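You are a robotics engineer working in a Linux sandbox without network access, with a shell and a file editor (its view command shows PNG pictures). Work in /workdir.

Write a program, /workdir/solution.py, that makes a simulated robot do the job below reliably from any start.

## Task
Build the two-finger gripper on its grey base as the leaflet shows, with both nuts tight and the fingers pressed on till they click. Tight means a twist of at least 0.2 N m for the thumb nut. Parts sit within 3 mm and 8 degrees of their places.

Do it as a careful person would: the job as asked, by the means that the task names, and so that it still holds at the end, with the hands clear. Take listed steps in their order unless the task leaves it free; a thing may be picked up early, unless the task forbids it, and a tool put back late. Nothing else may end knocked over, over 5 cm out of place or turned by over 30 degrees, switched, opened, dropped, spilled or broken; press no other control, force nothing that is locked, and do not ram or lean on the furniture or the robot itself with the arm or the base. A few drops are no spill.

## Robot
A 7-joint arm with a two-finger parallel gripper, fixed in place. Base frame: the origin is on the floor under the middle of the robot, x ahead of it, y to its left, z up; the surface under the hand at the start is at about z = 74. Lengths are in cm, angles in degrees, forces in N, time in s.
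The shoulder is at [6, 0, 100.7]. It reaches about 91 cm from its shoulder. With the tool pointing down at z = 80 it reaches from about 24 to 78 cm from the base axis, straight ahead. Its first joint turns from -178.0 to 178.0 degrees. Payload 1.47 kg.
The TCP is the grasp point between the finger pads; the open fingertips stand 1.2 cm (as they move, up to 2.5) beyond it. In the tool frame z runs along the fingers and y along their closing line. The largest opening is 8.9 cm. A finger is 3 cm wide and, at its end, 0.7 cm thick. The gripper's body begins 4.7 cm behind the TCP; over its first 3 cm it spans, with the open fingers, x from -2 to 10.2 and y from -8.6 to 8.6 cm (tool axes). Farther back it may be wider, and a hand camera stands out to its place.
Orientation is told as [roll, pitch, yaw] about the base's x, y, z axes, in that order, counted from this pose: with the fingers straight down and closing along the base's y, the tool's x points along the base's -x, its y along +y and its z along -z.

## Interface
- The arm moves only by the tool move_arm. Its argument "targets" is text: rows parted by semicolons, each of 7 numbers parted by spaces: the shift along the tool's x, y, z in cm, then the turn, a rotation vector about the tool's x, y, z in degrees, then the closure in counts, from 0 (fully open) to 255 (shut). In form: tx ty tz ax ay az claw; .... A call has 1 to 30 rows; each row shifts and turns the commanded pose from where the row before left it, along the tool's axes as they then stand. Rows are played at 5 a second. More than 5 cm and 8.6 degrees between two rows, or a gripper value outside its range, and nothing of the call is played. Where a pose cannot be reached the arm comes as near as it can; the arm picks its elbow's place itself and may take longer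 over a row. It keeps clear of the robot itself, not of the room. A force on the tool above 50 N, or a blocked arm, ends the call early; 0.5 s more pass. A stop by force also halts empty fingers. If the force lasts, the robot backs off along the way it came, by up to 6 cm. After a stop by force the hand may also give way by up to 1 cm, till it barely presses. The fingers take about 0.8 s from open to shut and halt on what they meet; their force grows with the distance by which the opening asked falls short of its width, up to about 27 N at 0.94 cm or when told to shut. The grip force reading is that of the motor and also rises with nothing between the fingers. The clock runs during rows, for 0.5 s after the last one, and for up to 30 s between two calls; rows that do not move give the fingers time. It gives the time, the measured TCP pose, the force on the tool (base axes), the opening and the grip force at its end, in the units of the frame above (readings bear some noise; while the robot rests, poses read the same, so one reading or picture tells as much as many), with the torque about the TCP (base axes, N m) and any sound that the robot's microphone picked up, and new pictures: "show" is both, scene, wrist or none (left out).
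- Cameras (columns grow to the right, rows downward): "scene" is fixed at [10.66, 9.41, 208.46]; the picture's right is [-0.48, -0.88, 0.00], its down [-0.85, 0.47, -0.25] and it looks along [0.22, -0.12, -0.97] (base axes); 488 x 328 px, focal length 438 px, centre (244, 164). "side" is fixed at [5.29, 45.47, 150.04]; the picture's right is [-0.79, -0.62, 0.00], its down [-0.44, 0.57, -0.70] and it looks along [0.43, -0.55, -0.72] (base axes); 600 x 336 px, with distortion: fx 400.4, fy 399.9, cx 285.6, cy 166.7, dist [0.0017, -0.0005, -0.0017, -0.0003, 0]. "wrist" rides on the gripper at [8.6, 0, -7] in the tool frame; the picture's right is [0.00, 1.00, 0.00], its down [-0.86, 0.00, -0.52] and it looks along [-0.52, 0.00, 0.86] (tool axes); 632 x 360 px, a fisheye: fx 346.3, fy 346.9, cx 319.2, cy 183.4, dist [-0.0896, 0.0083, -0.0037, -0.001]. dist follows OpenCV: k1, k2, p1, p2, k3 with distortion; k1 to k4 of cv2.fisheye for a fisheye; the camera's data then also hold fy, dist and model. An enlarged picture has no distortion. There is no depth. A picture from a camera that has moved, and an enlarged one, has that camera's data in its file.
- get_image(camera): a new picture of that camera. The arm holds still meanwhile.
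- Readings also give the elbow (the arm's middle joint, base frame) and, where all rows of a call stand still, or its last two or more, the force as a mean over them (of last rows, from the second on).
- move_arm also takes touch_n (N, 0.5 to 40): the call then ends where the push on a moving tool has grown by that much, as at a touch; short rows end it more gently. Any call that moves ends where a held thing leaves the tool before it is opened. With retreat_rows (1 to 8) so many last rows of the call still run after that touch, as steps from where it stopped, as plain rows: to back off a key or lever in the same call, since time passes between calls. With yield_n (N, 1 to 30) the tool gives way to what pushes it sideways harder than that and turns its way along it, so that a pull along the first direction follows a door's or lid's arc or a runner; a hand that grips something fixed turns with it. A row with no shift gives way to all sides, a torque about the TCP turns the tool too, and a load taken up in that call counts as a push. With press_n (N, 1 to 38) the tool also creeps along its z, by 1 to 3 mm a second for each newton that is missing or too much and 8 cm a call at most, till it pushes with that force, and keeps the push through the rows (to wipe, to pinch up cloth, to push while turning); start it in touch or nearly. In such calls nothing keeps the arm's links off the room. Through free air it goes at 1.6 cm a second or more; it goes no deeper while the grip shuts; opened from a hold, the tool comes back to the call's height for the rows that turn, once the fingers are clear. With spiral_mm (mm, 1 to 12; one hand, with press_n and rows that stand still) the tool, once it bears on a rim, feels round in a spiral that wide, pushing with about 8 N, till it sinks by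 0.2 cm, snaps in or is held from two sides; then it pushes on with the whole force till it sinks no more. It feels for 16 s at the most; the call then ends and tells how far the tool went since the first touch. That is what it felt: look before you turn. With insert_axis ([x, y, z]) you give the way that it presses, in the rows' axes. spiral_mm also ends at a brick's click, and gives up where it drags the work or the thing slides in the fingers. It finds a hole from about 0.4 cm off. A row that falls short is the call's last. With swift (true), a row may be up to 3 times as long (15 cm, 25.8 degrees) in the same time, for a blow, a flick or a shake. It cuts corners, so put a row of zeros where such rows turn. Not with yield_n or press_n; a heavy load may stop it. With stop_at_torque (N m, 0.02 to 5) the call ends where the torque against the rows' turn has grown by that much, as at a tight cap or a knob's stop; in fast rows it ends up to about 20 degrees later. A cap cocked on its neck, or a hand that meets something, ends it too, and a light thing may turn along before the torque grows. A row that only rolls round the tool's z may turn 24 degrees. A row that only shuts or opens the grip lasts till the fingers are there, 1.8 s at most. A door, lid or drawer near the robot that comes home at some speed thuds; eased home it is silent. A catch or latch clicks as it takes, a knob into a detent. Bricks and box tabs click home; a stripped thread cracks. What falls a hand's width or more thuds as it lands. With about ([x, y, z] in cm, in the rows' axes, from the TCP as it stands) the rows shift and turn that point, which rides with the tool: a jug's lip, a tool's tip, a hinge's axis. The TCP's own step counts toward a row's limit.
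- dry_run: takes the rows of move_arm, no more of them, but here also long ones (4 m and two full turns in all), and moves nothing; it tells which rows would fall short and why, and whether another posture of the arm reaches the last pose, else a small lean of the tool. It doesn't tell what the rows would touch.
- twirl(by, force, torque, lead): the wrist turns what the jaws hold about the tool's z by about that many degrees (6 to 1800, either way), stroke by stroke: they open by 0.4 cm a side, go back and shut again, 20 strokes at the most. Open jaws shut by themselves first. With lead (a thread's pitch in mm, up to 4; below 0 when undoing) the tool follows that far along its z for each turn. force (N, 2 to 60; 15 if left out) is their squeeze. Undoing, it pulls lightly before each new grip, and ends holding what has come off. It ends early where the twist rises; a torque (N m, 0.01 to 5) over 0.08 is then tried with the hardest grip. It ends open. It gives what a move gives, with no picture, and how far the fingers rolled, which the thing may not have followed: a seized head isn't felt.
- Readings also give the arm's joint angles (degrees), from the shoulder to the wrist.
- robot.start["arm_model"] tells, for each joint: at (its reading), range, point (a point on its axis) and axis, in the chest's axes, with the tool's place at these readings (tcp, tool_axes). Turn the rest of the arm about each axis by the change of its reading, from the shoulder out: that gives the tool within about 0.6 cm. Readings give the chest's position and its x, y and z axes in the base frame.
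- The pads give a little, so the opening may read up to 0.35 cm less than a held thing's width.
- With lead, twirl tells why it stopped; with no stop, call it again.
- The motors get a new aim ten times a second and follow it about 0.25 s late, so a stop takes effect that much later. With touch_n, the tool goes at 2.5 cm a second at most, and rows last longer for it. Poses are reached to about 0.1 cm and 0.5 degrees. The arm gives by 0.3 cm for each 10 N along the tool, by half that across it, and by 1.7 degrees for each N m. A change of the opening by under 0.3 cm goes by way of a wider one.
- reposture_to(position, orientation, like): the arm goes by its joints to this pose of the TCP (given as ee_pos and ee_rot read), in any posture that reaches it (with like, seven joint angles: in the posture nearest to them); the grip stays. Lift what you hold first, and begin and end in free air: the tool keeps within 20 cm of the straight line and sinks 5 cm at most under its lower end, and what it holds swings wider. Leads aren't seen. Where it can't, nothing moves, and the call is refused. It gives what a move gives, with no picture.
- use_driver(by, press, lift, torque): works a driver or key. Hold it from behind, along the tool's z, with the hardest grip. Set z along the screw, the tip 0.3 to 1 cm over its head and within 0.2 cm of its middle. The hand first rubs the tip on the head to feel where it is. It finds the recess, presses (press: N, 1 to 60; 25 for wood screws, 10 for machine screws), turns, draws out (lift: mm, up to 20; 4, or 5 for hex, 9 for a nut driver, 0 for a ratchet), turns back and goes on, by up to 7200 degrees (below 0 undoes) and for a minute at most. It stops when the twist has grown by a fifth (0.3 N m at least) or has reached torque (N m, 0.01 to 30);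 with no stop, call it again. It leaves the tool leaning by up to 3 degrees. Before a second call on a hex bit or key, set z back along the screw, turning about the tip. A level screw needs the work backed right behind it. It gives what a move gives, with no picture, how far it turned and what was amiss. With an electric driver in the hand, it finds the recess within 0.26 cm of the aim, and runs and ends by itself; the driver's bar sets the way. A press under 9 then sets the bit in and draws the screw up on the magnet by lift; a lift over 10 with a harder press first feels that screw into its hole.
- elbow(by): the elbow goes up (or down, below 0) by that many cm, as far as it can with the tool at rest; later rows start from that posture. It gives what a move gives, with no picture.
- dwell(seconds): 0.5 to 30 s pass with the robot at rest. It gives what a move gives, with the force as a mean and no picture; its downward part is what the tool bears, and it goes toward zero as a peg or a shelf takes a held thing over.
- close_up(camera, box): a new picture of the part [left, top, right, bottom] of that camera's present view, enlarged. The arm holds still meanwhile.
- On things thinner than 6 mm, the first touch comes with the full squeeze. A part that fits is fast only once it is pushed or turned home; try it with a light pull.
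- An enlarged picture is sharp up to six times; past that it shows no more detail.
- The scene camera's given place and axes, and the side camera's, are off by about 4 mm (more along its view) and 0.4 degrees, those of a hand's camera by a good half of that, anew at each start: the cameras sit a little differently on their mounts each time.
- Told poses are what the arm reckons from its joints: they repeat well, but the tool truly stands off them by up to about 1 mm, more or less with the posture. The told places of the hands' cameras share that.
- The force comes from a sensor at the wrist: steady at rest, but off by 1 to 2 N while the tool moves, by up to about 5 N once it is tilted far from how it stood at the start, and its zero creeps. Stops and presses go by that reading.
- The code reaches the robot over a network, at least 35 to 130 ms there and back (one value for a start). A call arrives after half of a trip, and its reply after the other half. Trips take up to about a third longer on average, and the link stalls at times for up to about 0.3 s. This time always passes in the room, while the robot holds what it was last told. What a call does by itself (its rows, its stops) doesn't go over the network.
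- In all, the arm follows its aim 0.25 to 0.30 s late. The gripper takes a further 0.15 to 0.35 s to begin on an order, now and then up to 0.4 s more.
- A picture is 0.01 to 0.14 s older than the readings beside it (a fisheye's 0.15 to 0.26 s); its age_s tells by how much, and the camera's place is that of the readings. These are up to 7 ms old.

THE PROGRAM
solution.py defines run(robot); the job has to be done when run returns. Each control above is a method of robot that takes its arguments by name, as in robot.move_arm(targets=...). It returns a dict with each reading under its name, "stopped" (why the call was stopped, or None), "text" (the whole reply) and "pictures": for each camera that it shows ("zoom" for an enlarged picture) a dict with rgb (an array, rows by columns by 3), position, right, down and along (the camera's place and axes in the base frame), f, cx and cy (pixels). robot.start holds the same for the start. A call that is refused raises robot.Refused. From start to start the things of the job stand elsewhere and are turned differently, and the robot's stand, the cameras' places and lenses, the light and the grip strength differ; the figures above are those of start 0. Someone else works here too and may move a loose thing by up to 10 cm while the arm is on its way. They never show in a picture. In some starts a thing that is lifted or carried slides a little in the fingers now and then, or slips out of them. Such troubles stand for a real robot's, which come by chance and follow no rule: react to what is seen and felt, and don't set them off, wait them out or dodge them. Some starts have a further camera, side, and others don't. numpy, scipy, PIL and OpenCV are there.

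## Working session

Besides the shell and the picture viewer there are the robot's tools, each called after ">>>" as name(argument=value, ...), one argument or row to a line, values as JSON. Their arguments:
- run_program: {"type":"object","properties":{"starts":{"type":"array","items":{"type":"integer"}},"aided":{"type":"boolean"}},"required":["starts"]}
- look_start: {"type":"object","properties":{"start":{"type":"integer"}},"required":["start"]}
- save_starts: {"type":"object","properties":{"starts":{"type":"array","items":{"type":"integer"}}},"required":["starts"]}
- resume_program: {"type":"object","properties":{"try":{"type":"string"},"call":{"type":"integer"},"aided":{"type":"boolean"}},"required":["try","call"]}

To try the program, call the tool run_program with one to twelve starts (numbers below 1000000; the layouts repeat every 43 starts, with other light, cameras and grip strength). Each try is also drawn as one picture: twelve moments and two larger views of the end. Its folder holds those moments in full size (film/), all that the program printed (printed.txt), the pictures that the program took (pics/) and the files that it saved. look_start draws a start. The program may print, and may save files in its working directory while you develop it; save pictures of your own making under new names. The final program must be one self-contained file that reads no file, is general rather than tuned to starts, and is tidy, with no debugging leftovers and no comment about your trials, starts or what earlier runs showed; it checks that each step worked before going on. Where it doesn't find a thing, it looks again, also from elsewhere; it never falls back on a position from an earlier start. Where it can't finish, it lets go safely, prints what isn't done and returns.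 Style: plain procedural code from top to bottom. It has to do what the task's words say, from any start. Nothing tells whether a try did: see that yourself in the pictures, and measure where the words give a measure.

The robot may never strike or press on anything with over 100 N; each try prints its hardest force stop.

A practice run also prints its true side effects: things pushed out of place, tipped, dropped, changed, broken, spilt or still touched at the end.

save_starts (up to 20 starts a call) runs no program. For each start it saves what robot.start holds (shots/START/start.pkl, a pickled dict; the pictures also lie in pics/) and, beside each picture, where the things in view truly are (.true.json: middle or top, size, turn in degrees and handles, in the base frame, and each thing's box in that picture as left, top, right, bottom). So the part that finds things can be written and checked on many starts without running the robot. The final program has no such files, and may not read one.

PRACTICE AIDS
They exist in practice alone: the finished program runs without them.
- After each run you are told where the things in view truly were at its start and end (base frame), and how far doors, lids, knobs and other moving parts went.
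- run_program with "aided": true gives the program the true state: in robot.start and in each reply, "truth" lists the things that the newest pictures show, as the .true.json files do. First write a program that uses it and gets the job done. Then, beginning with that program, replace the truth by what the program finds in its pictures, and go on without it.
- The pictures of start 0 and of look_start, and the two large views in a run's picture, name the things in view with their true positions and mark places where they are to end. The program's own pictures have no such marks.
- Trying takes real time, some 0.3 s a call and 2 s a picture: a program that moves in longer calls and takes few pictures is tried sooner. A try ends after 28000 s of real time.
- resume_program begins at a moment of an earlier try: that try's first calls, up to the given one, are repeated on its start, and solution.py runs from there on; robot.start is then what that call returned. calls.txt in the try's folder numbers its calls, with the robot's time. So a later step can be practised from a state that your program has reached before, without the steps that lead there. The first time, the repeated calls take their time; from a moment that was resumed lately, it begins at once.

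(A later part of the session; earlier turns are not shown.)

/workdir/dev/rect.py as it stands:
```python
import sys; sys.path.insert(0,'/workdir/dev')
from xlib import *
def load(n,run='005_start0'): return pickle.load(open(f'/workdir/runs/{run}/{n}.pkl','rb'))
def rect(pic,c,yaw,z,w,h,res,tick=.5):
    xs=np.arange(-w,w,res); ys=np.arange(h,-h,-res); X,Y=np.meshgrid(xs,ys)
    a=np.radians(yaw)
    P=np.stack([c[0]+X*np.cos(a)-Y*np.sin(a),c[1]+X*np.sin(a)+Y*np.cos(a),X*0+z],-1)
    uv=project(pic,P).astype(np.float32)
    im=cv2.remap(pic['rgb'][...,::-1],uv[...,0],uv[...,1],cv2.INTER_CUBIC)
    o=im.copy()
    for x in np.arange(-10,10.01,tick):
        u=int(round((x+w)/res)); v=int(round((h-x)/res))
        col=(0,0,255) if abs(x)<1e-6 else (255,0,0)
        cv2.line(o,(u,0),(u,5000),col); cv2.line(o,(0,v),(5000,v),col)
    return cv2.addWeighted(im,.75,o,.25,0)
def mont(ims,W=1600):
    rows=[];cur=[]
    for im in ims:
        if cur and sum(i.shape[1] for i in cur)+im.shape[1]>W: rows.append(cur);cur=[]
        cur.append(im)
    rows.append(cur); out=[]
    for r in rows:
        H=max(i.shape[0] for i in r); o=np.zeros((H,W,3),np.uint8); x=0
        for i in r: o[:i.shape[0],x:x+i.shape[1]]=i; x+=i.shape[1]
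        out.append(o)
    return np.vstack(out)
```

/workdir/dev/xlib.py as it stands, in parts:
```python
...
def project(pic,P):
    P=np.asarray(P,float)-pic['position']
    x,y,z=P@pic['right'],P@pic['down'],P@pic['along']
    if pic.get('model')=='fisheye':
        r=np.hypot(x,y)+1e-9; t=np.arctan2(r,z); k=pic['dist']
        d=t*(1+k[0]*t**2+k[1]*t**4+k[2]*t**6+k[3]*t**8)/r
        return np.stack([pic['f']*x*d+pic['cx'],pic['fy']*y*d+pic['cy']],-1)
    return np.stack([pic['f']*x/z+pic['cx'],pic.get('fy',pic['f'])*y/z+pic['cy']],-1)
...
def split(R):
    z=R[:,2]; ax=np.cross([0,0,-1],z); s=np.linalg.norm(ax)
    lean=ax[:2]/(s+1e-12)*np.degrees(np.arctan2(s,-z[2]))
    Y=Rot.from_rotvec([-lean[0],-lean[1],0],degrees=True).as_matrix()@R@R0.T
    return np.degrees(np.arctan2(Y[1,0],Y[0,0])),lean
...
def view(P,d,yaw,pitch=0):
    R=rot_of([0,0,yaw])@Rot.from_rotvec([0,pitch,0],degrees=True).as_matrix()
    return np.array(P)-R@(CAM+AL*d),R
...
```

View /workdir/pics/m.png

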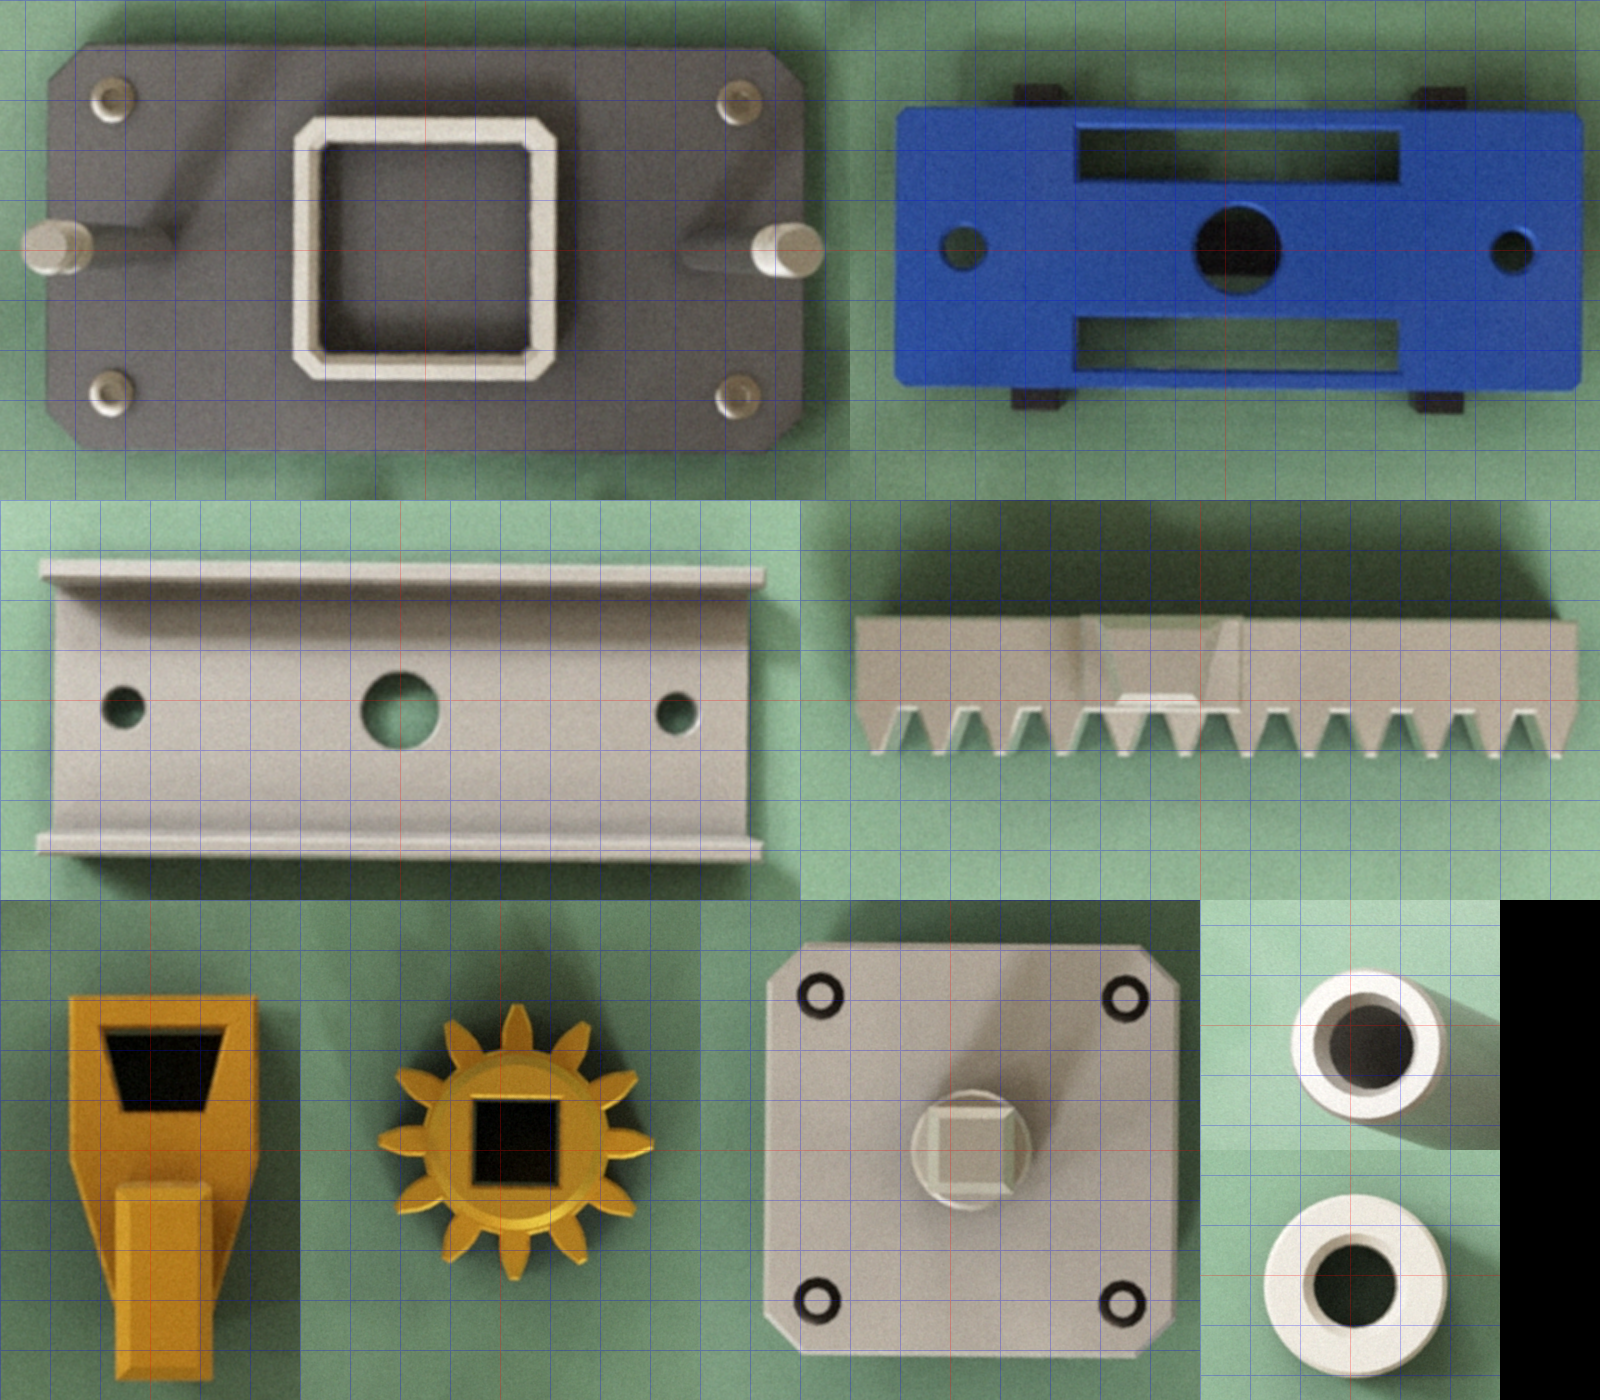

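```bash
mkdir -p /workdir/src; cd /workdir; cat > src/10_geometry.py <<'E'
# ---------------------------------------------------------------- poses

def pose(position=(0, 0, 0), rotation=None):
    T = np.eye(4)
    T[:3, 3] = position
    if rotation is not None:
        T[:3, :3] = rotation
    return T


def turn(x=0.0, y=0.0, z=0.0):
    return Rotation.from_rotvec([x, y, z], degrees=True).as_matrix()


def flat(x, y, z, yaw=0.0):
    return pose((x, y, z), turn(z=yaw))


def apply(T, points):
    return np.asarray(points, float) @ T[:3, :3].T + T[:3, 3]


def wrap(angle, period=360.0):
    return (angle + period / 2) % period - period / 2


def yaw_of(T):
    return np.degrees(np.arctan2(T[1, 0] - T[0, 1], T[0, 0] + T[1, 1]))


def tilt_of(T):
    return np.degrees(np.arccos(np.clip(T[2, 2], -1, 1)))


def rotvec(R):
    return Rotation.from_matrix(R[:3, :3]).as_rotvec(degrees=True)


def nudge(T, step, pivot):
    """T shifted by step[:3] and turned by step[3:] (degrees) about the point pivot."""
    R = turn(*step[3:])
    return pose(pivot + step[:3] - R @ pivot, R) @ T


# ---------------------------------------------------------------- meshes

def circle(r, x=0.0, y=0.0, n=28):
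    a = np.arange(n) * 2 * np.pi / n
    r = r / np.cos(np.pi / n)
    return np.c_[x + r * np.cos(a), y + r * np.sin(a)]


def oblong(w, h, cut=0.0, x=0.0, y=0.0):
    quarter = [(w / 2, h / 2 - cut), (w / 2 - cut, h / 2)] if cut else [(w / 2, h / 2)]
    half = quarter + [(-a, b) for a, b in quarter[::-1]]
    return np.array(half + [(-a, -b) for a, b in half]) + (x, y)


def mirrored(right, x=0.0):
    return np.array(list(right) + [(-a, b) for a, b in right[::-1]]) + (x, 0)


def inset(outline, by):
    along = np.roll(outline, -1, 0) - outline
    after = along[:, ::-1] * (-1, 1) / norm(along, axis=1)[:, None]
    before = np.roll(after, 1, 0)
    return outline + by * (after + before) / (1 + (after * before).sum(1))[:, None]


def prism(outline, z0, z1, bevel=0.0, holes=(), hole_bevel=0.0):
    """Faces (each a list of loops) of an upright prism whose upper edges are bevelled."""
    faces, bottom, top = [], [], []
    for loop, cut in [(outline, bevel)] + [(h[::-1], hole_bevel) for h in holes]:
        levels = [(z0, 0), (z1 - cut, 0), (z1, cut)] if cut else [(z0, 0), (z1, 0)]
        rings = [np.c_[inset(loop, by), np.full(len(loop), z)] for z, by in levels]
        for a, b in zip(rings, rings[1:]):
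            faces += [[np.array([a[i - 1], a[i], b[i], b[i - 1]])] for i in range(len(loop))]
        bottom.append(rings[0][::-1])
        top.append(rings[-1])
    return faces + [bottom, top]


def mesh(spacing, *solids):
    """Face data for hiding, and points along the edges with their two faces' normals."""
    normals, corners, starts, ends, owner, edges = [], [], [], [], [], {}
    for number, solid in enumerate(solids):
        for loops in solid:
            n = np.cross(loops[0], np.roll(loops[0], -1, 0)).sum(0)
            n = n / norm(n)
            for loop in loops:
                for a, b in zip(loop, np.roll(loop, -1, 0)):
                    starts.append(a)
                    ends.append(b)
                    owner.append(len(normals))
                    edges.setdefault((number, *sorted([tuple(a), tuple(b)])), []).append(n)
            normals.append(n)
            corners.append(loops[0][0])
    samples = []
    for (_, a, b), (n1, n2) in edges.items():
        a, b = np.array(a), np.array(b)
        length = norm(b - a)
        count = max(1, int(length / spacing))
        for t in (np.arange(count) + 0.5) / count:
            samples.append([*(a + t * (b - a)), *((b - a) / length), *n1, *n2, length / count / spacing])
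    s = np.array(samples)
    starts = np.array(starts)
    return dict(normals=np.array(normals), corners=np.array(corners), starts=starts, ends=np.array(ends),
                owner=np.array(owner), points=s[:, :3], along=s[:, 3:6], n1=s[:, 6:9], n2=s[:, 9:12],
                share=s[:, 12], low=starts.min(0), high=starts.max(0),
                middle=(starts.min(0) + starts.max(0)) / 2)


def hidden(points, eye, shape, T):
    """Which of the points the shape at pose T hides from the eye."""
    inverse = inv(T)
    eye = apply(inverse, eye)
    rays = apply(inverse, points) - eye
    with np.errstate(divide="ignore", invalid="ignore"):
        t = np.sort([(shape["low"] - eye) / rays, (shape["high"] - eye) / rays], 0)
    near = np.flatnonzero((t[0].max(1) < t[1].min(1)) & (t[0].max(1) < 1) & (t[1].min(1) > 0))
    result = np.zeros(len(points), bool)
    height = ((shape["corners"] - eye) * shape["normals"]).sum(1)
    front = height < 0
    if not len(near) or not front.any():
        return result
    rays = rays[near]
    axes = np.linalg.svd(rays.mean(0)[None])[2]
    use = front[shape["owner"]]
    p, a, b = [((v @ axes[1:].T) / (v @ axes[0])[:, None]).astype(np.float32)
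               for v in (rays, shape["starts"][use] - eye, shape["ends"][use] - eye)]
    slope = (b[:, 0] - a[:, 0]) / (b[:, 1] - a[:, 1] + 1e-12)
    cross = ((a[:, 1] > p[:, 1:]) != (b[:, 1] > p[:, 1:])) & (p[:, :1] < a[:, 0] + (p[:, 1:] - a[:, 1]) * slope)
    first = np.flatnonzero(np.diff(shape["owner"][use], prepend=-1))
    inside = np.logical_xor.reduceat(cross, first, axis=1)
    behind = rays @ shape["normals"][front].T < height[front] - 0.01
    result[near] = (inside & behind).any(1)
    return result


E
cat > dev/dims.py <<'E'
D=dict(
 b_w=15,b_h=8,b_cut=.75,b_z=1.4,b_bev=.06,f_out=5.1,f_cut=.4,f_in=4.28,f_incut=.2,f_z=2.1,f_bev=.08,st_r=.4,st_z=8.2,st_x=5.5,st_bev=.08,sc_x=6.2,sc_y=2.9,sc_r=.45,
 m_w=4.2,m_cut=.4,m_z1=.6,m_z2=2.9,m_z3=3.6,m_bev=.05,m_core=4.1,m_corecut=.6,m_br=.6,m_bz=4.0,m_sq=.8,m_sz=5.5,m_sbev=.1,m_rx=1.55,m_ro=.24,m_ri=.13,
 c_l=14,c_w=5.7,c_wall=.3,c_floor=.3,c_z=1.8,c_r0=.78,c_r1=.44,
 v_l=14,v_w=5.7,v_cut=.2,v_sl=6.5,v_s0=1.35,v_s1=2.45,v_r0=.88,v_r1=.44,v_bev=.05,
 s_r=.8,s_z=3.7,s_ri=.43,s_hb=.1,s_bev=.05,
 r_r=.9,r_z=1.2,r_ri=.43,r_hb=.1,r_bev=.04,
 p_root=.95,p_r1=1.15,p_w0=.125,p_w1=.15,p_tip=1.4,p_wt=.05,p_z=1.2,p_hr=.85,p_hz=2.3,p_bev=.1,p_sq=.85,
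 l_back=.7,l_root=-.22,l_tip=-.7,l_wr=.23,l_wt=.06,l_z=1.2,l_px=-.55,l_sw=1.5,l_sf=-.2,l_sz=2.0,l_tb=.58,l_tf=.38,l_ty0=-.12,l_ty1=.68,l_top=3.2,l_bev=.1,
 g_w=.95,g_y1=1.75,g_ym=.0,g_y0=-1.75,g_bw=.4,g_by=-.15,g_z=1.4,g_top=6.2,g_bev=.1,g_tb=.61,g_tf=.4,g_ty0=.55,g_ty1=1.38,
 n_r=1.3,n_rv=1.22,n_z1=1.1,n_z=2.4,n_rb=.85,n_ri=.4,n_hb=.07,
 e_w=1.5,e_h=2.3,e_cut=.12,e_z=2.4,e_bev=.12)
def build(D,only=None):
    from geo import np,mesh,prism,oblong,circle,mirrored
    globals().update(D); M={}
    def want(n): return only is None or only==n
    if want('base'): M['base']=mesh(.2,prism(oblong(b_w,b_h,b_cut),0,b_z,b_bev,[circle(sc_r,x*sc_x,y*sc_y,16) for x in(-1,1) for y in (-1,1)]),
       prism(oblong(f_out,f_out,f_cut),b_z,f_z,0,[oblong(f_in,f_in,f_incut)],f_bev),*[prism(circle(st_r,x*st_x,0,20),b_z,st_z,st_bev) for x in(-1,1)])
    if want('motor'):
        rings=[circle(m_ro,x*m_rx,y*m_rx,16) for x in(-1,1) for y in(-1,1)]
        M['motor']=mesh(.1,prism(oblong(m_w,m_w,m_cut),0,m_z1),prism(oblong(m_core,m_core,m_corecut),m_z1,m_z2),prism(oblong(m_w,m_w,m_cut),m_z2,m_z3,m_bev),
          *[prism(circle(m_ro,x*m_rx,y*m_rx,16),m_z3,m_z3+.002,0,[circle(m_ri,x*m_rx,y*m_rx,12)]) for x in(-1,1) for y in(-1,1)],prism(circle(m_br),m_z3,m_bz),prism(oblong(m_sq,m_sq),m_bz,m_sz,m_sbev))
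    if want('case'): M['case']=mesh(.2,prism(oblong(c_l,c_w-2*c_wall),0,c_floor,0,[circle(c_r0),circle(c_r1,5.5),circle(c_r1,-5.5)]),*[prism(oblong(c_l,c_wall,0,0,y*(c_w-c_wall)/2),0,c_z) for y in(-1,1)])
    if want('cover'): M['cover']=mesh(.2,prism(oblong(v_l,v_w,v_cut),0,.4,v_bev,[circle(v_r0),circle(v_r1,5.5),circle(v_r1,-5.5)]+[oblong(v_sl,v_s1-v_s0,0,0,y*(v_s0+v_s1)/2) for y in(-1,1)],v_bev))
    if want('spacer'): M['spacer']=mesh(.1,prism(circle(s_r),0,s_z,s_bev,[circle(s_ri)],s_hb))
    if want('roller'): M['roller']=mesh(.1,prism(circle(r_r),0,r_z,r_bev,[circle(r_ri)],r_hb))
    if want('pinion'):
        t=np.array([(p_root,-p_w0),(p_r1,-p_w1),(p_tip,-p_wt),(p_tip,p_wt),(p_r1,p_w1),(p_root,p_w0)])@[1,1j]
        o=(np.exp(1j*np.radians(np.arange(12)*30))[:,None]*t).ravel()
        M['pinion']=mesh(.1,prism(np.c_[o.real,o.imag],0,p_z),prism(circle(p_hr),p_z,p_hz,p_bev,[oblong(p_sq,p_sq)]))
    if want('slide'):
        pts=[(k*.2*np.pi+dx,y) for k in np.arange(6)+.5 for dx,y in((-l_wr,l_root),(-l_wt,l_tip),(l_wt,l_tip),(l_wr,l_root))]
        M['slide']=mesh(.1,prism(mirrored(pts+[(pts[-1][0],l_back)]),0,l_z),prism(mirrored([(l_sw/2,l_sf),(l_sw/2,l_back)],l_px),l_z,l_sz),prism(mirrored([(l_tf,l_ty0),(l_tb,l_ty1)],l_px),l_sz,l_top,l_bev))
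    if want('finger'): M['finger']=mesh(.1,prism(mirrored([(g_bw,g_y0),(g_w,g_ym),(g_w,g_y1)]),0,g_z,0,[mirrored([(g_tf,g_ty0),(g_tb,g_ty1)])]),prism(mirrored([(g_bw,g_y0),(g_bw,g_by)]),g_z,g_top,g_bev))
    if want('nut'): M['nut']=mesh(.1,prism(circle(n_rb),0,n_z1),prism(circle((n_r+n_rv)/2),n_z1,n_z,0,[circle(n_ri)],n_hb))
    if want('sleeve'): M['sleeve']=mesh(.1,prism(oblong(e_w,e_h,e_cut),0,e_z,e_bev))
    return M
E
cat > src/00_head.py <<'E'
"""Builds the two-finger gripper kit on its base, in the leaflet's order.

Every part is found by fitting a model of its edges to pictures from the wrist camera.
Lengths are in cm, angles in degrees, forces in N.
"""
import cv2
import numpy as np
from numpy.linalg import inv, norm
from scipy.spatial.transform import Rotation


E
cat > src/30_vision.py <<'E'
# ---------------------------------------------------------------- seeing

def told_camera(picture):
    axes = np.c_[picture["right"], picture["down"], picture["along"]]
    return pose(picture["position"], Rotation.from_matrix(axes).as_matrix())


def make_view(picture, correction):
    """A pinhole picture with its camera, its colour gradients and their noise level."""
    image = np.sqrt(picture["rgb"].astype(np.float32) + 12)
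    image = cv2.GaussianBlur(image, (0, 0), 1.0)
    gx, gy = cv2.Sobel(image, -1, 1, 0) / 8, cv2.Sobel(image, -1, 0, 1) / 8
    noise = max(float(np.median(np.sqrt((gx ** 2 + gy ** 2).sum(2) / 2))), 0.012)
    told = told_camera(picture)
    return dict(rgb=picture["rgb"], told=told, camera=told @ correction, f=picture["f"],
                centre=np.array([picture["cx"], picture["cy"]]) + PIXEL_SHIFT, gx=gx / noise, gy=gy / noise)


def project(view, points):
    p = apply(inv(view["camera"]), points)
    return view["f"] * p[..., :2] / p[..., 2:] + view["centre"]


def on_plane(view, pixels, z):
    rays = np.c_[(np.atleast_2d(pixels) - view["centre"]) / view["f"], np.ones(np.size(pixels) // 2)]
    rays = rays @ view["camera"][:3, :3].T
    eye = view["camera"][:3, 3]
    return eye + rays * (z - eye[2]) / rays[:, 2:]


def in_picture(view, pixels, margin=4):
    size = np.array(view["rgb"].shape[1::-1])
    return ((pixels > margin) & (pixels < size - margin)).all(-1)


def outline(view, shape, T, others=()):
    """Indices of the shape's edge points that the view shows."""
    eye = view["camera"][:3, 3]
    to_eye = apply(inv(T), eye) - shape["points"]
    to_eye /= norm(to_eye, axis=1)[:, None]
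    face1, face2 = (to_eye * shape["n1"]).sum(1) > 0, (to_eye * shape["n2"]).sum(1) > 0
    crease = (shape["n1"] * shape["n2"]).sum(1) < 0.88
    points = apply(T, shape["points"])
    keep = np.flatnonzero(((face1 != face2) | (face1 & crease)) & in_picture(view, project(view, points)))
    for other, at in [(shape, T), *others, *view.get("hand", ())]:
        keep = keep[~hidden(points[keep], eye, other, at)]
    return keep


def edge_points(view, shape, T, keep):
    """Pixels, edge normals, weights, and the pixels' derivatives by a nudge of the shape."""
    points = apply(T, shape["points"][keep])
    pixels = project(view, points)
    by_shift = np.stack([project(view, points + d) - pixels for d in np.eye(3) * 1e-3], 2) * 1e3
    arms = points - apply(T, shape["middle"])
    by_turn = np.radians(np.cross(arms[:, None], by_shift))
    along = np.einsum("nij,nj->ni", by_shift, shape["along"][keep] @ T[:3, :3].T)
    length = norm(along, axis=1) + 1e-9
    weights = shape["share"][keep] * length / norm(by_shift[:, 0], axis=1)
    return pixels, along[:, ::-1] * (1, -1) / length[:, None], weights, np.concatenate([by_shift, by_turn], 2)


def edge_profiles(view, pixels, normals, reach):
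    """Along each normal: offsets of the picture's edges and their strengths (0 to 1)."""
    offsets = np.arange(-reach - 1, reach + 2.0)
    along = normals[:, ::-1] * (1, -1)
    gx = gy = 0
    for side in (-1.5, 0, 1.5):
        at = ((pixels + side * along)[:, None] + offsets[:, None] * normals[:, None]).astype(np.float32)
        gx = gx + cv2.remap(view["gx"], at, None, cv2.INTER_LINEAR) / 3
        gy = gy + cv2.remap(view["gy"], at, None, cv2.INTER_LINEAR) / 3
    nx, ny = normals[:, 0, None, None], normals[:, 1, None, None]
    across, lengthwise = norm(gx * nx + gy * ny, axis=2), norm(gx * ny - gy * nx, axis=2)
    left, mid, right = across[:, :-2], across[:, 1:-1], across[:, 2:]
    peak = (mid > left) & (mid >= right) & (mid > 1.7 * lengthwise[:, 1:-1])
    where = offsets[1:-1] + peak * 0.5 * (right - left) / np.maximum(2 * mid - left - right, 1e-6)
    return where, peak * mid ** 4 / (mid ** 4 + 3.5 ** 4)


def nearest_edges(where, strength, expected, sigma):
    votes = strength * np.exp(-0.5 * ((where - expected[:, None]) / sigma) ** 2)
    rows, best = np.arange(len(where)), votes.argmax(1)
    return where[rows, best], votes[rows, best]


E
cat > dev/geo.py <<'E'
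PIXEL_SHIFT=-0.5
for f in ['00_head','10_geometry','30_vision']: exec(open(f'/workdir/src/{f}.py').read())
def draw(view,shape,T,others=(),im=None,col=(255,0,255),k=1):
    if im is None: im=cv2.resize(view['rgb'][...,::-1],None,fx=k,fy=k,interpolation=cv2.INTER_CUBIC)
    keep=outline(view,shape,T,others)
    for u in project(view,apply(T,shape['points'][keep])):
        cv2.circle(im,tuple(np.round(((u+.5)*k-.5)*16).astype(int)),12,col,-1,cv2.LINE_AA,4)
    return im
E
cat > dev/calib0.py <<'E'
import sys; sys.path.insert(0,'/workdir/dev')
from geo import *
from rect import load,mont
import dims,time,pickle
P0={'base':(49,-7.2,74,-90.3),'pinion':(44.3,-19.1,74,-131),'slide':(33.6,-36.7,74,-146),'cover':(54.4,-25.8,75.2,-96),'motor':(61.8,-15,74,-93),
      'finger':(40.7,-10.7,74,-28),'sleeve':(34.8,7.1,74,-102),'nut':(38.9,11.8,74,0),'spacer':(28.5,17.3,74,0),'roller':(37.7,23.5,74,0),'case':(61.6,15.8,74,13)}
def shift_search(v,sh,T,r=30):
    keep=outline(v,sh,T); px,n,w,J=edge_points(v,sh,T,keep)
    wh,st=edge_profiles(v,px,n,r+14)
    tab=cv2.GaussianBlur(st.astype(np.float32),(9,1),1.5,sigmaY=.01)
    g=np.stack(np.meshgrid(np.arange(-r,r+1),np.arange(-r,r+1)),-1).reshape(-1,2)
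    idx=np.round(g@n.T).astype(int)+r+14
    s=tab[np.arange(len(n)),idx]@w
    return g[s.argmax()]
if __name__=='__main__':
    t=time.time(); M=dims.build(dims.D); print(time.time()-t)
    ims=[]
    for n in sys.argv[1:]:
        for i in (0,3):
            v=make_view(load(f'{n}{i}'),np.eye(4)); T=flat(*P0[n])
            d=shift_search(v,M[n],T); print(n,i,d); v['centre']+=d
            ims.append(draw(v,M[n],T)[60:590,50:580])
    cv2.imwrite('/workdir/pics/m.png',mont(ims,2120))
E
python3 dev/calib0.py base motor slide finger pinion nut
```

```text
0.18037176132202148
base 0 [ 6 -7]
base 3 [-1 -7]
motor 0 [ -2 -15]
motor 3 [ 1 -2]
slide 0 [-1 -5]
slide 3 [ 6 -5]
finger 0 [-7 -1]
finger 3 [ 9 10]
pinion 0 [ -2 -15]
pinion 3 [8 0]
nut 0 [ -7 -19]
nut 3 [7 4]
```

View /workdir/pics/m.png

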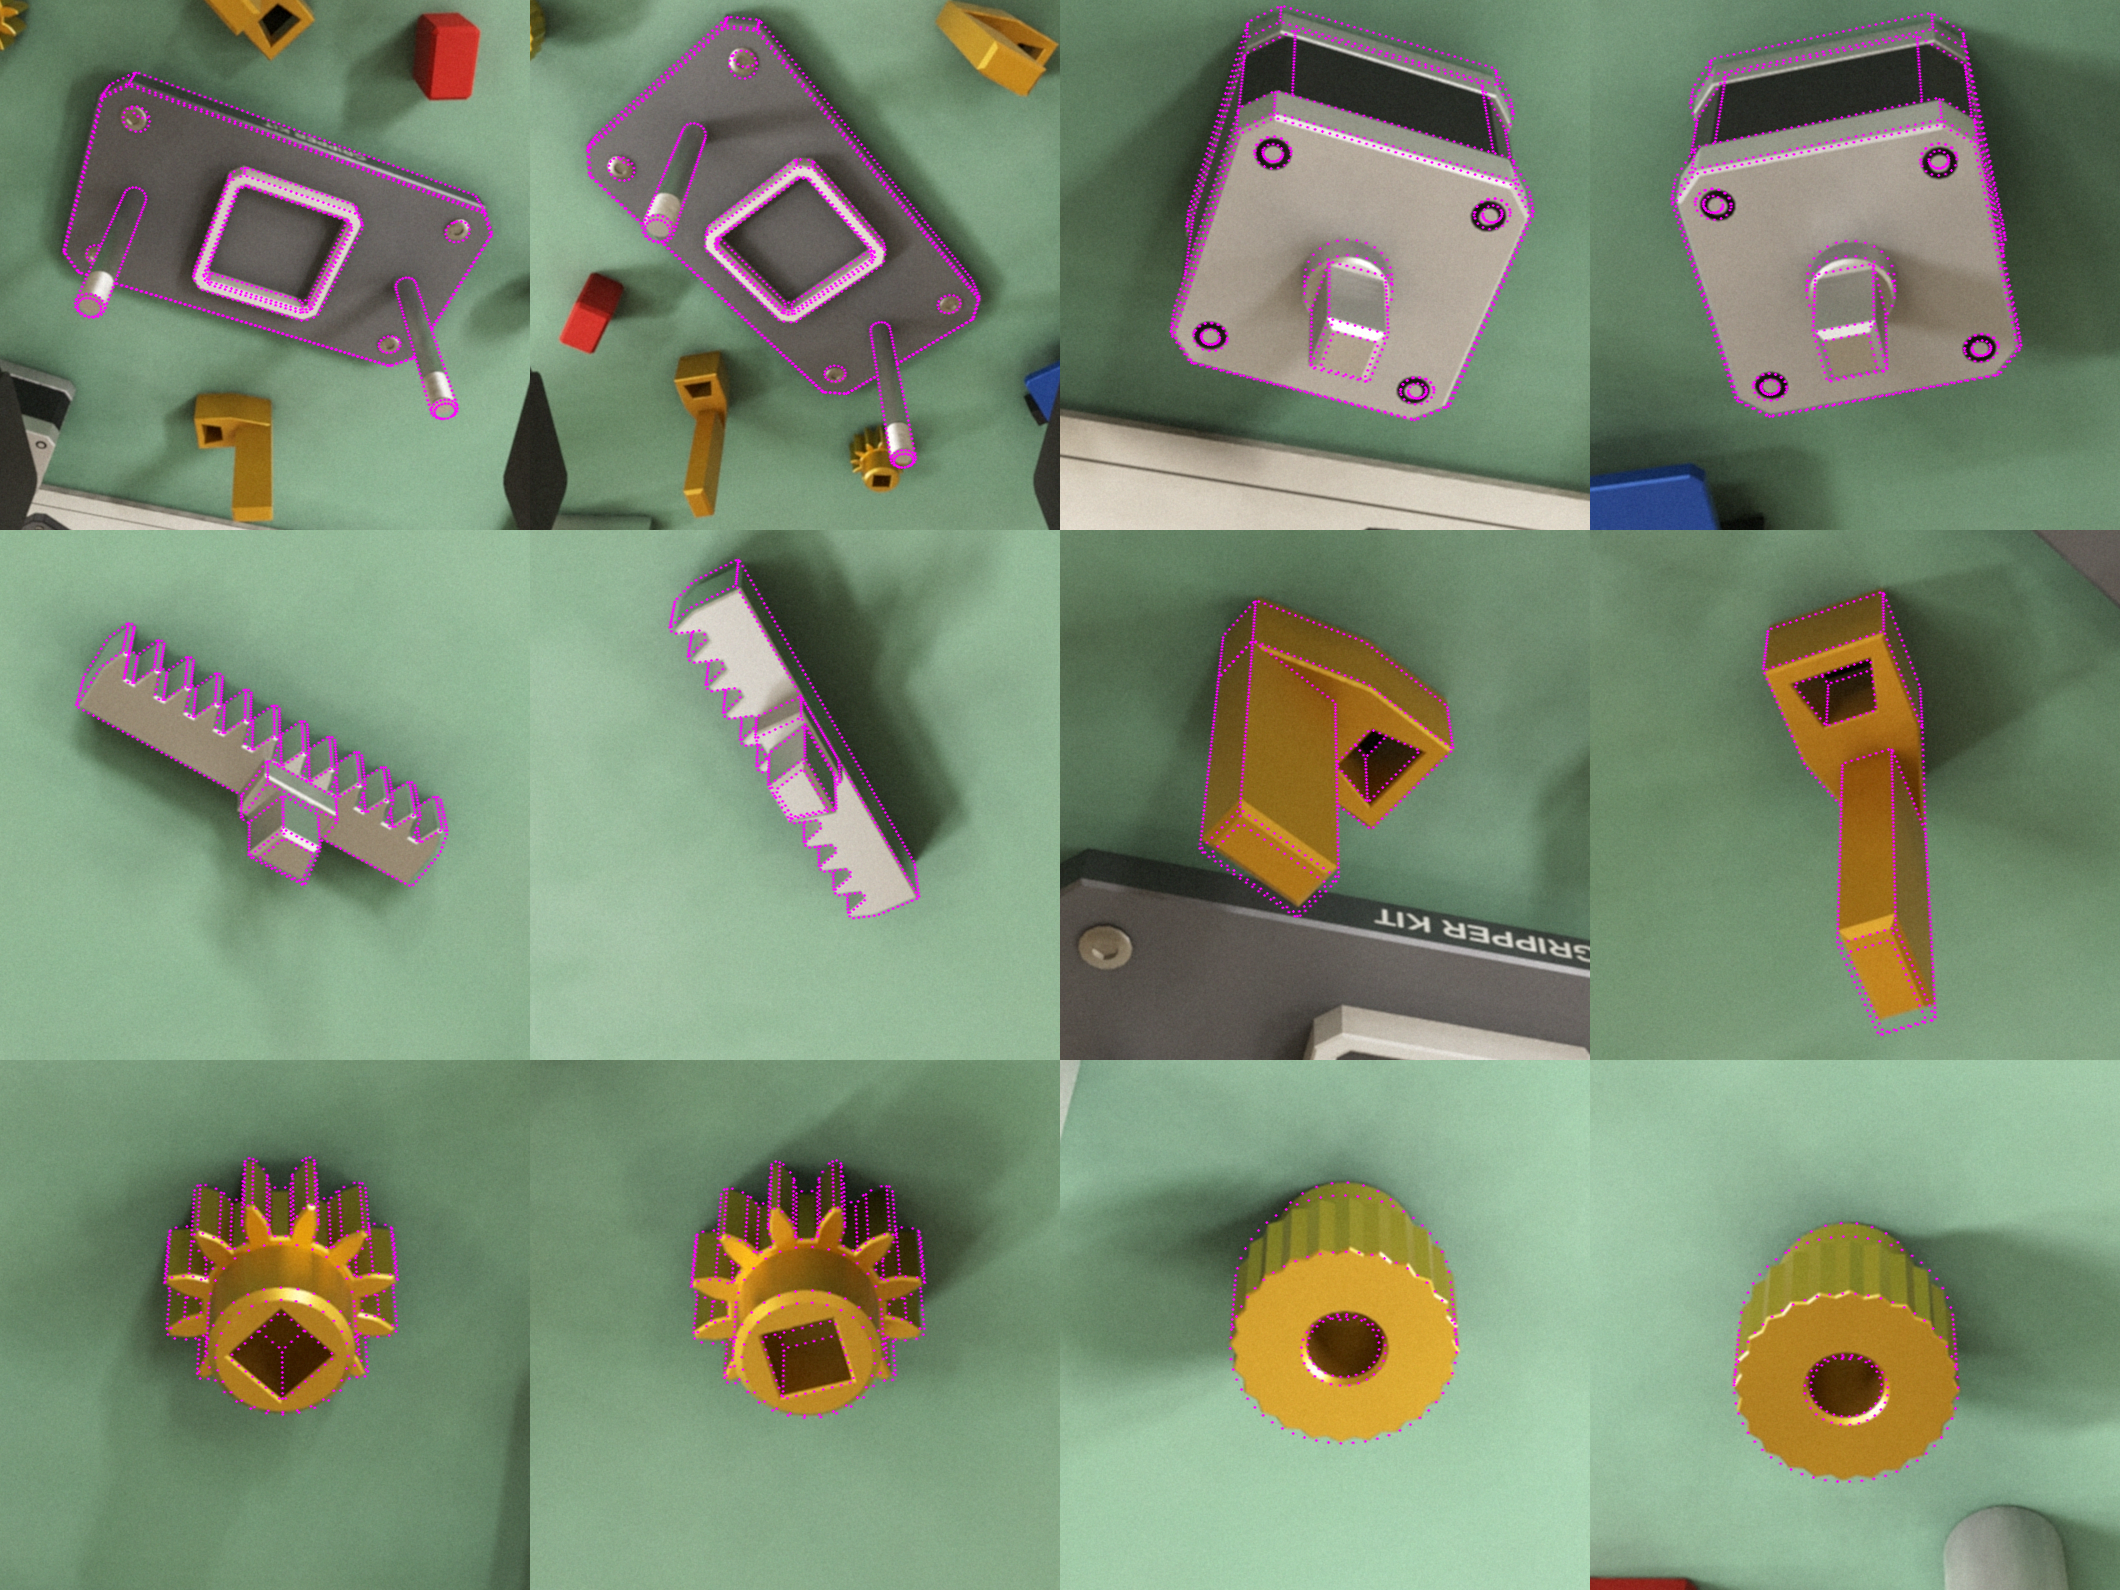

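```bash
cd /workdir; cat > dev/bundle.py <<'E'
import sys; sys.path.insert(0,'/workdir/dev')
from calib0 import *
D={k:v+1e-4*np.sin(i*7.3+1) for i,(k,v) in enumerate(dims.D.items())}
PRE=dict(base='b_ f_ st_ sc_',motor='m_',case='c_',cover='v_',spacer='s_',roller='r_',pinion='p_',slide='l_',finger='g_',nut='n_',sleeve='e_')
keys={n:[k for k in D if any(k.startswith(p) for p in PRE[n].split())] for n in PRE}
D0=dict(D)
V={(n,i):make_view(load(f'{n}{i}'),np.eye(4)) for n in P0 for i in range(5)}
T={n:flat(*P0[n]) for n in P0}; C=np.eye(4); E={k:np.zeros(6) for k in V}
M=dims.build(D)
off={k:shift_search(v,M[k[0]],T[k[0]]) for k,v in V.items()}
names=list(P0); dk=list(D)
iT={n:6+4*i for i,n in enumerate(names)}; iD={k:6+4*len(names)+i for i,k in enumerate(dk)}; b=6+4*len(names)+len(dk); iE={k:b+6*i for i,k in enumerate(V)}; N=b+6*len(V)
def small(s): return pose(s[:3],turn(*s[3:]))
def cam(k,C,e):
    c=V[k]['told']@C
    return nudge(c,e,c[:3,3])
for it,sig in enumerate([4,4,4,3,3,2,2,1.5,1.5,1.2,1.2,1,1,1]):
    H=np.zeros((N,N)); g=np.zeros(N); M=dims.build(D); q={}
    for n in names:
        dP={}
        for d in keys[n]:
            p2=dims.build(dict(D,**{d:D[d]+1e-7}),n)[n]['points']
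            dP[d]=(p2-M[n]['points'])*1e7
        for i in range(5):
            k=(n,i); v=V[k]; v['camera']=cam(k,C,E[k])
            keep=outline(v,M[n],T[n]); px,nr,w,J=edge_points(v,M[n],T[n],keep)
            o=off[k] if it==0 else np.zeros(2)
            wh,st=edge_profiles(v,px+o,nr,12); r,vote=nearest_edges(wh,st,np.zeros(len(px)),sig); r=r+nr@o
            Jn=np.einsum('ni,nij->nj',nr,J); P=apply(T[n],M[n]['points'][keep])
            cols=[];idx=[]
            for j in range(6):
                s=np.eye(6)[j]*1e-4
                cols.append(((project(dict(v,camera=cam(k,C@small(s),E[k])),P)-px)*nr).sum(1)*1e4); idx.append(j)
                cols.append(((project(dict(v,camera=cam(k,C,E[k]+s)),P)-px)*nr).sum(1)*1e4); idx.append(iE[k]+j)
            for a,j in enumerate((0,1,2,5)): cols.append(Jn[:,j]); idx.append(iT[n]+a)
            for d in keys[n]: cols.append((Jn[:,:3]*(dP[d][keep]@T[n][:3,:3].T)).sum(1)); idx.append(iD[d])
            A=np.array(cols).T; W=w*vote*.3
            H[np.ix_(idx,idx)]+=A.T@(A*W[:,None]); g[idx]+=A.T@(W*r)
            q.setdefault(n,[]).append((w@vote/w.sum()))
    pri=np.ones(N)*1e-3; cur=np.zeros(N)
    for d in dk: pri[iD[d]]=1/(.05 if it>1 else .002)**2; cur[iD[d]]=(D[d]-D0[d])*.2
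    for n in names: pri[iT[n]+2]=1/.002**2; cur[iT[n]+2]=T[n][2,3]-P0[n][2]; pri[iT[n]+3]=1
    for k in V: pri[iE[k]:iE[k]+6]=1/np.array([.02]*3+[.03]*3)**2; cur[iE[k]:iE[k]+6]=E[k]
    x=np.linalg.solve(H+np.diag(pri),g-pri*cur)
    C=C@small(x[:6])
    for n in names:
        s=x[iT[n]:iT[n]+4]; T[n]=nudge(T[n],np.r_[s[:3],0,0,s[3]],apply(T[n],M[n]['middle']))
    for d in dk: D[d]+=x[iD[d]]
    for k in V: E[k]+=x[iE[k]:iE[k]+6]
print('C',C[:3,3].round(3),rotvec(C).round(3)); print({n:np.round(v,2).tolist() for n,v in q.items()})
sd=np.sqrt(np.diag(inv(H+np.diag(pri))))
for n in names:
    print(n,T[n][:3,3].round(2),round(yaw_of(T[n]),2),' '.join(f'{d}={D[d]:.3f}'+('?' if sd[iD[d]]>.015 else '') for d in keys[n]))
print(np.std(list(E.values()),0).round(3))
pickle.dump((D,C,T,E),open('/workdir/dev/bundle.pkl','wb'))
E
time python3 dev/bundle.py
```

```text
C [-0.038  0.077 -0.295] [-0.018 -0.041 -0.18 ]
{'base': [0.66, 0.78, 0.73, 0.63, 0.61], 'pinion': [0.71, 0.77, 0.76, 0.74, 0.69], 'slide': [0.75, 0.73, 0.77, 0.76, 0.76], 'cover': [0.59, 0.74, 0.81, 0.69, 0.63], 'motor': [0.81, 0.8, 0.8, 0.77, 0.83], 'finger': [0.77, 0.78, 0.85, 0.81, 0.79], 'sleeve': [0.81, 0.81, 0.82, 0.81, 0.69], 'nut': [0.54, 0.55, 0.51, 0.54, 0.53], 'spacer': [0.79, 0.76, 0.85, 0.81, 0.77], 'roller': [0.76, 0.78, 0.72, 0.74, 0.73], 'case': [0.57, 0.65, 0.64, 0.66, 0.55]}
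base [48.94 -7.11 74.  ] -90.06 b_w=15.410? b_h=8.230 b_cut=0.769 b_z=1.083? b_bev=0.010 f_out=5.193 f_cut=0.407 f_in=4.255 f_incut=0.199 f_z=1.740? f_bev=0.001 st_r=0.393 st_z=8.012? st_x=5.567 st_bev=0.061 sc_x=6.370 sc_y=2.974 sc_r=0.449
pinion [ 44.22 -19.2   74.  ] -131.5 p_root=0.943 p_r1=1.150 p_w0=0.154 p_w1=0.150 p_tip=1.396 p_wt=0.054 p_z=1.122 p_hr=0.846 p_hz=2.247 p_bev=0.098 p_sq=0.845
slide [ 33.55 -36.79  74.  ] -146.09 l_back=0.728? l_root=-0.234? l_tip=-0.680? l_wr=0.216 l_wt=0.061 l_z=1.094 l_px=-0.548 l_sw=1.596 l_sf=-0.174? l_sz=1.764 l_tb=0.600 l_tf=0.404 l_ty0=-0.154? l_ty1=0.653? l_top=3.166 l_bev=0.105
cover [ 54.34 -25.97  75.2 ] -96.21 v_l=13.903 v_w=5.677 v_cut=0.203? v_sl=6.539 v_s0=1.366 v_s1=2.453 v_r0=0.881 v_r1=0.439 v_bev=-0.004
motor [ 61.76 -15.11  74.  ] -93.35 m_w=4.212 m_cut=0.405 m_z1=0.632 m_z2=2.713 m_z3=3.502 m_bev=0.064 m_core=4.209 m_corecut=0.557 m_br=0.604 m_bz=3.955 m_sq=0.806 m_sz=5.399 m_sbev=0.104 m_rx=1.550 m_ro=0.234 m_ri=0.135
finger [ 40.68 -10.83  74.  ] -27.57 g_w=0.952 g_y1=1.711? g_ym=0.048? g_y0=-1.759? g_bw=0.401 g_by=-0.156? g_z=1.597 g_top=6.139 g_bev=0.121 g_tb=0.638 g_tf=0.411 g_ty0=0.539? g_ty1=1.397?
sleeve [34.73  7.01 74.  ] -101.94 e_w=1.500 e_h=2.299 e_cut=0.151 e_z=2.352 e_bev=0.150
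nut [38.89 11.62 74.  ] -1.33 n_r=1.295? n_rv=1.215? n_z1=1.165? n_z=2.360? n_rb=0.885 n_ri=0.428 n_hb=0.066
spacer [28.47 17.2  74.  ] 4.33 s_r=0.799 s_z=3.679 s_ri=0.428 s_hb=0.104 s_bev=0.051
roller [37.66 23.36 74.  ] -0.33 r_r=0.932 r_z=1.141 r_ri=0.428 r_hb=0.104 r_bev=0.050
case [61.57 15.65 74.  ] 12.64 c_l=14.036? c_w=5.607 c_wall=0.294 c_floor=0.406? c_z=1.805 c_r0=0.785 c_r1=0.428
[0.019 0.016 0.013 0.015 0.018 0.008]
real	0m38.416s
user	0m43.529s
sys	0m0.760s
```

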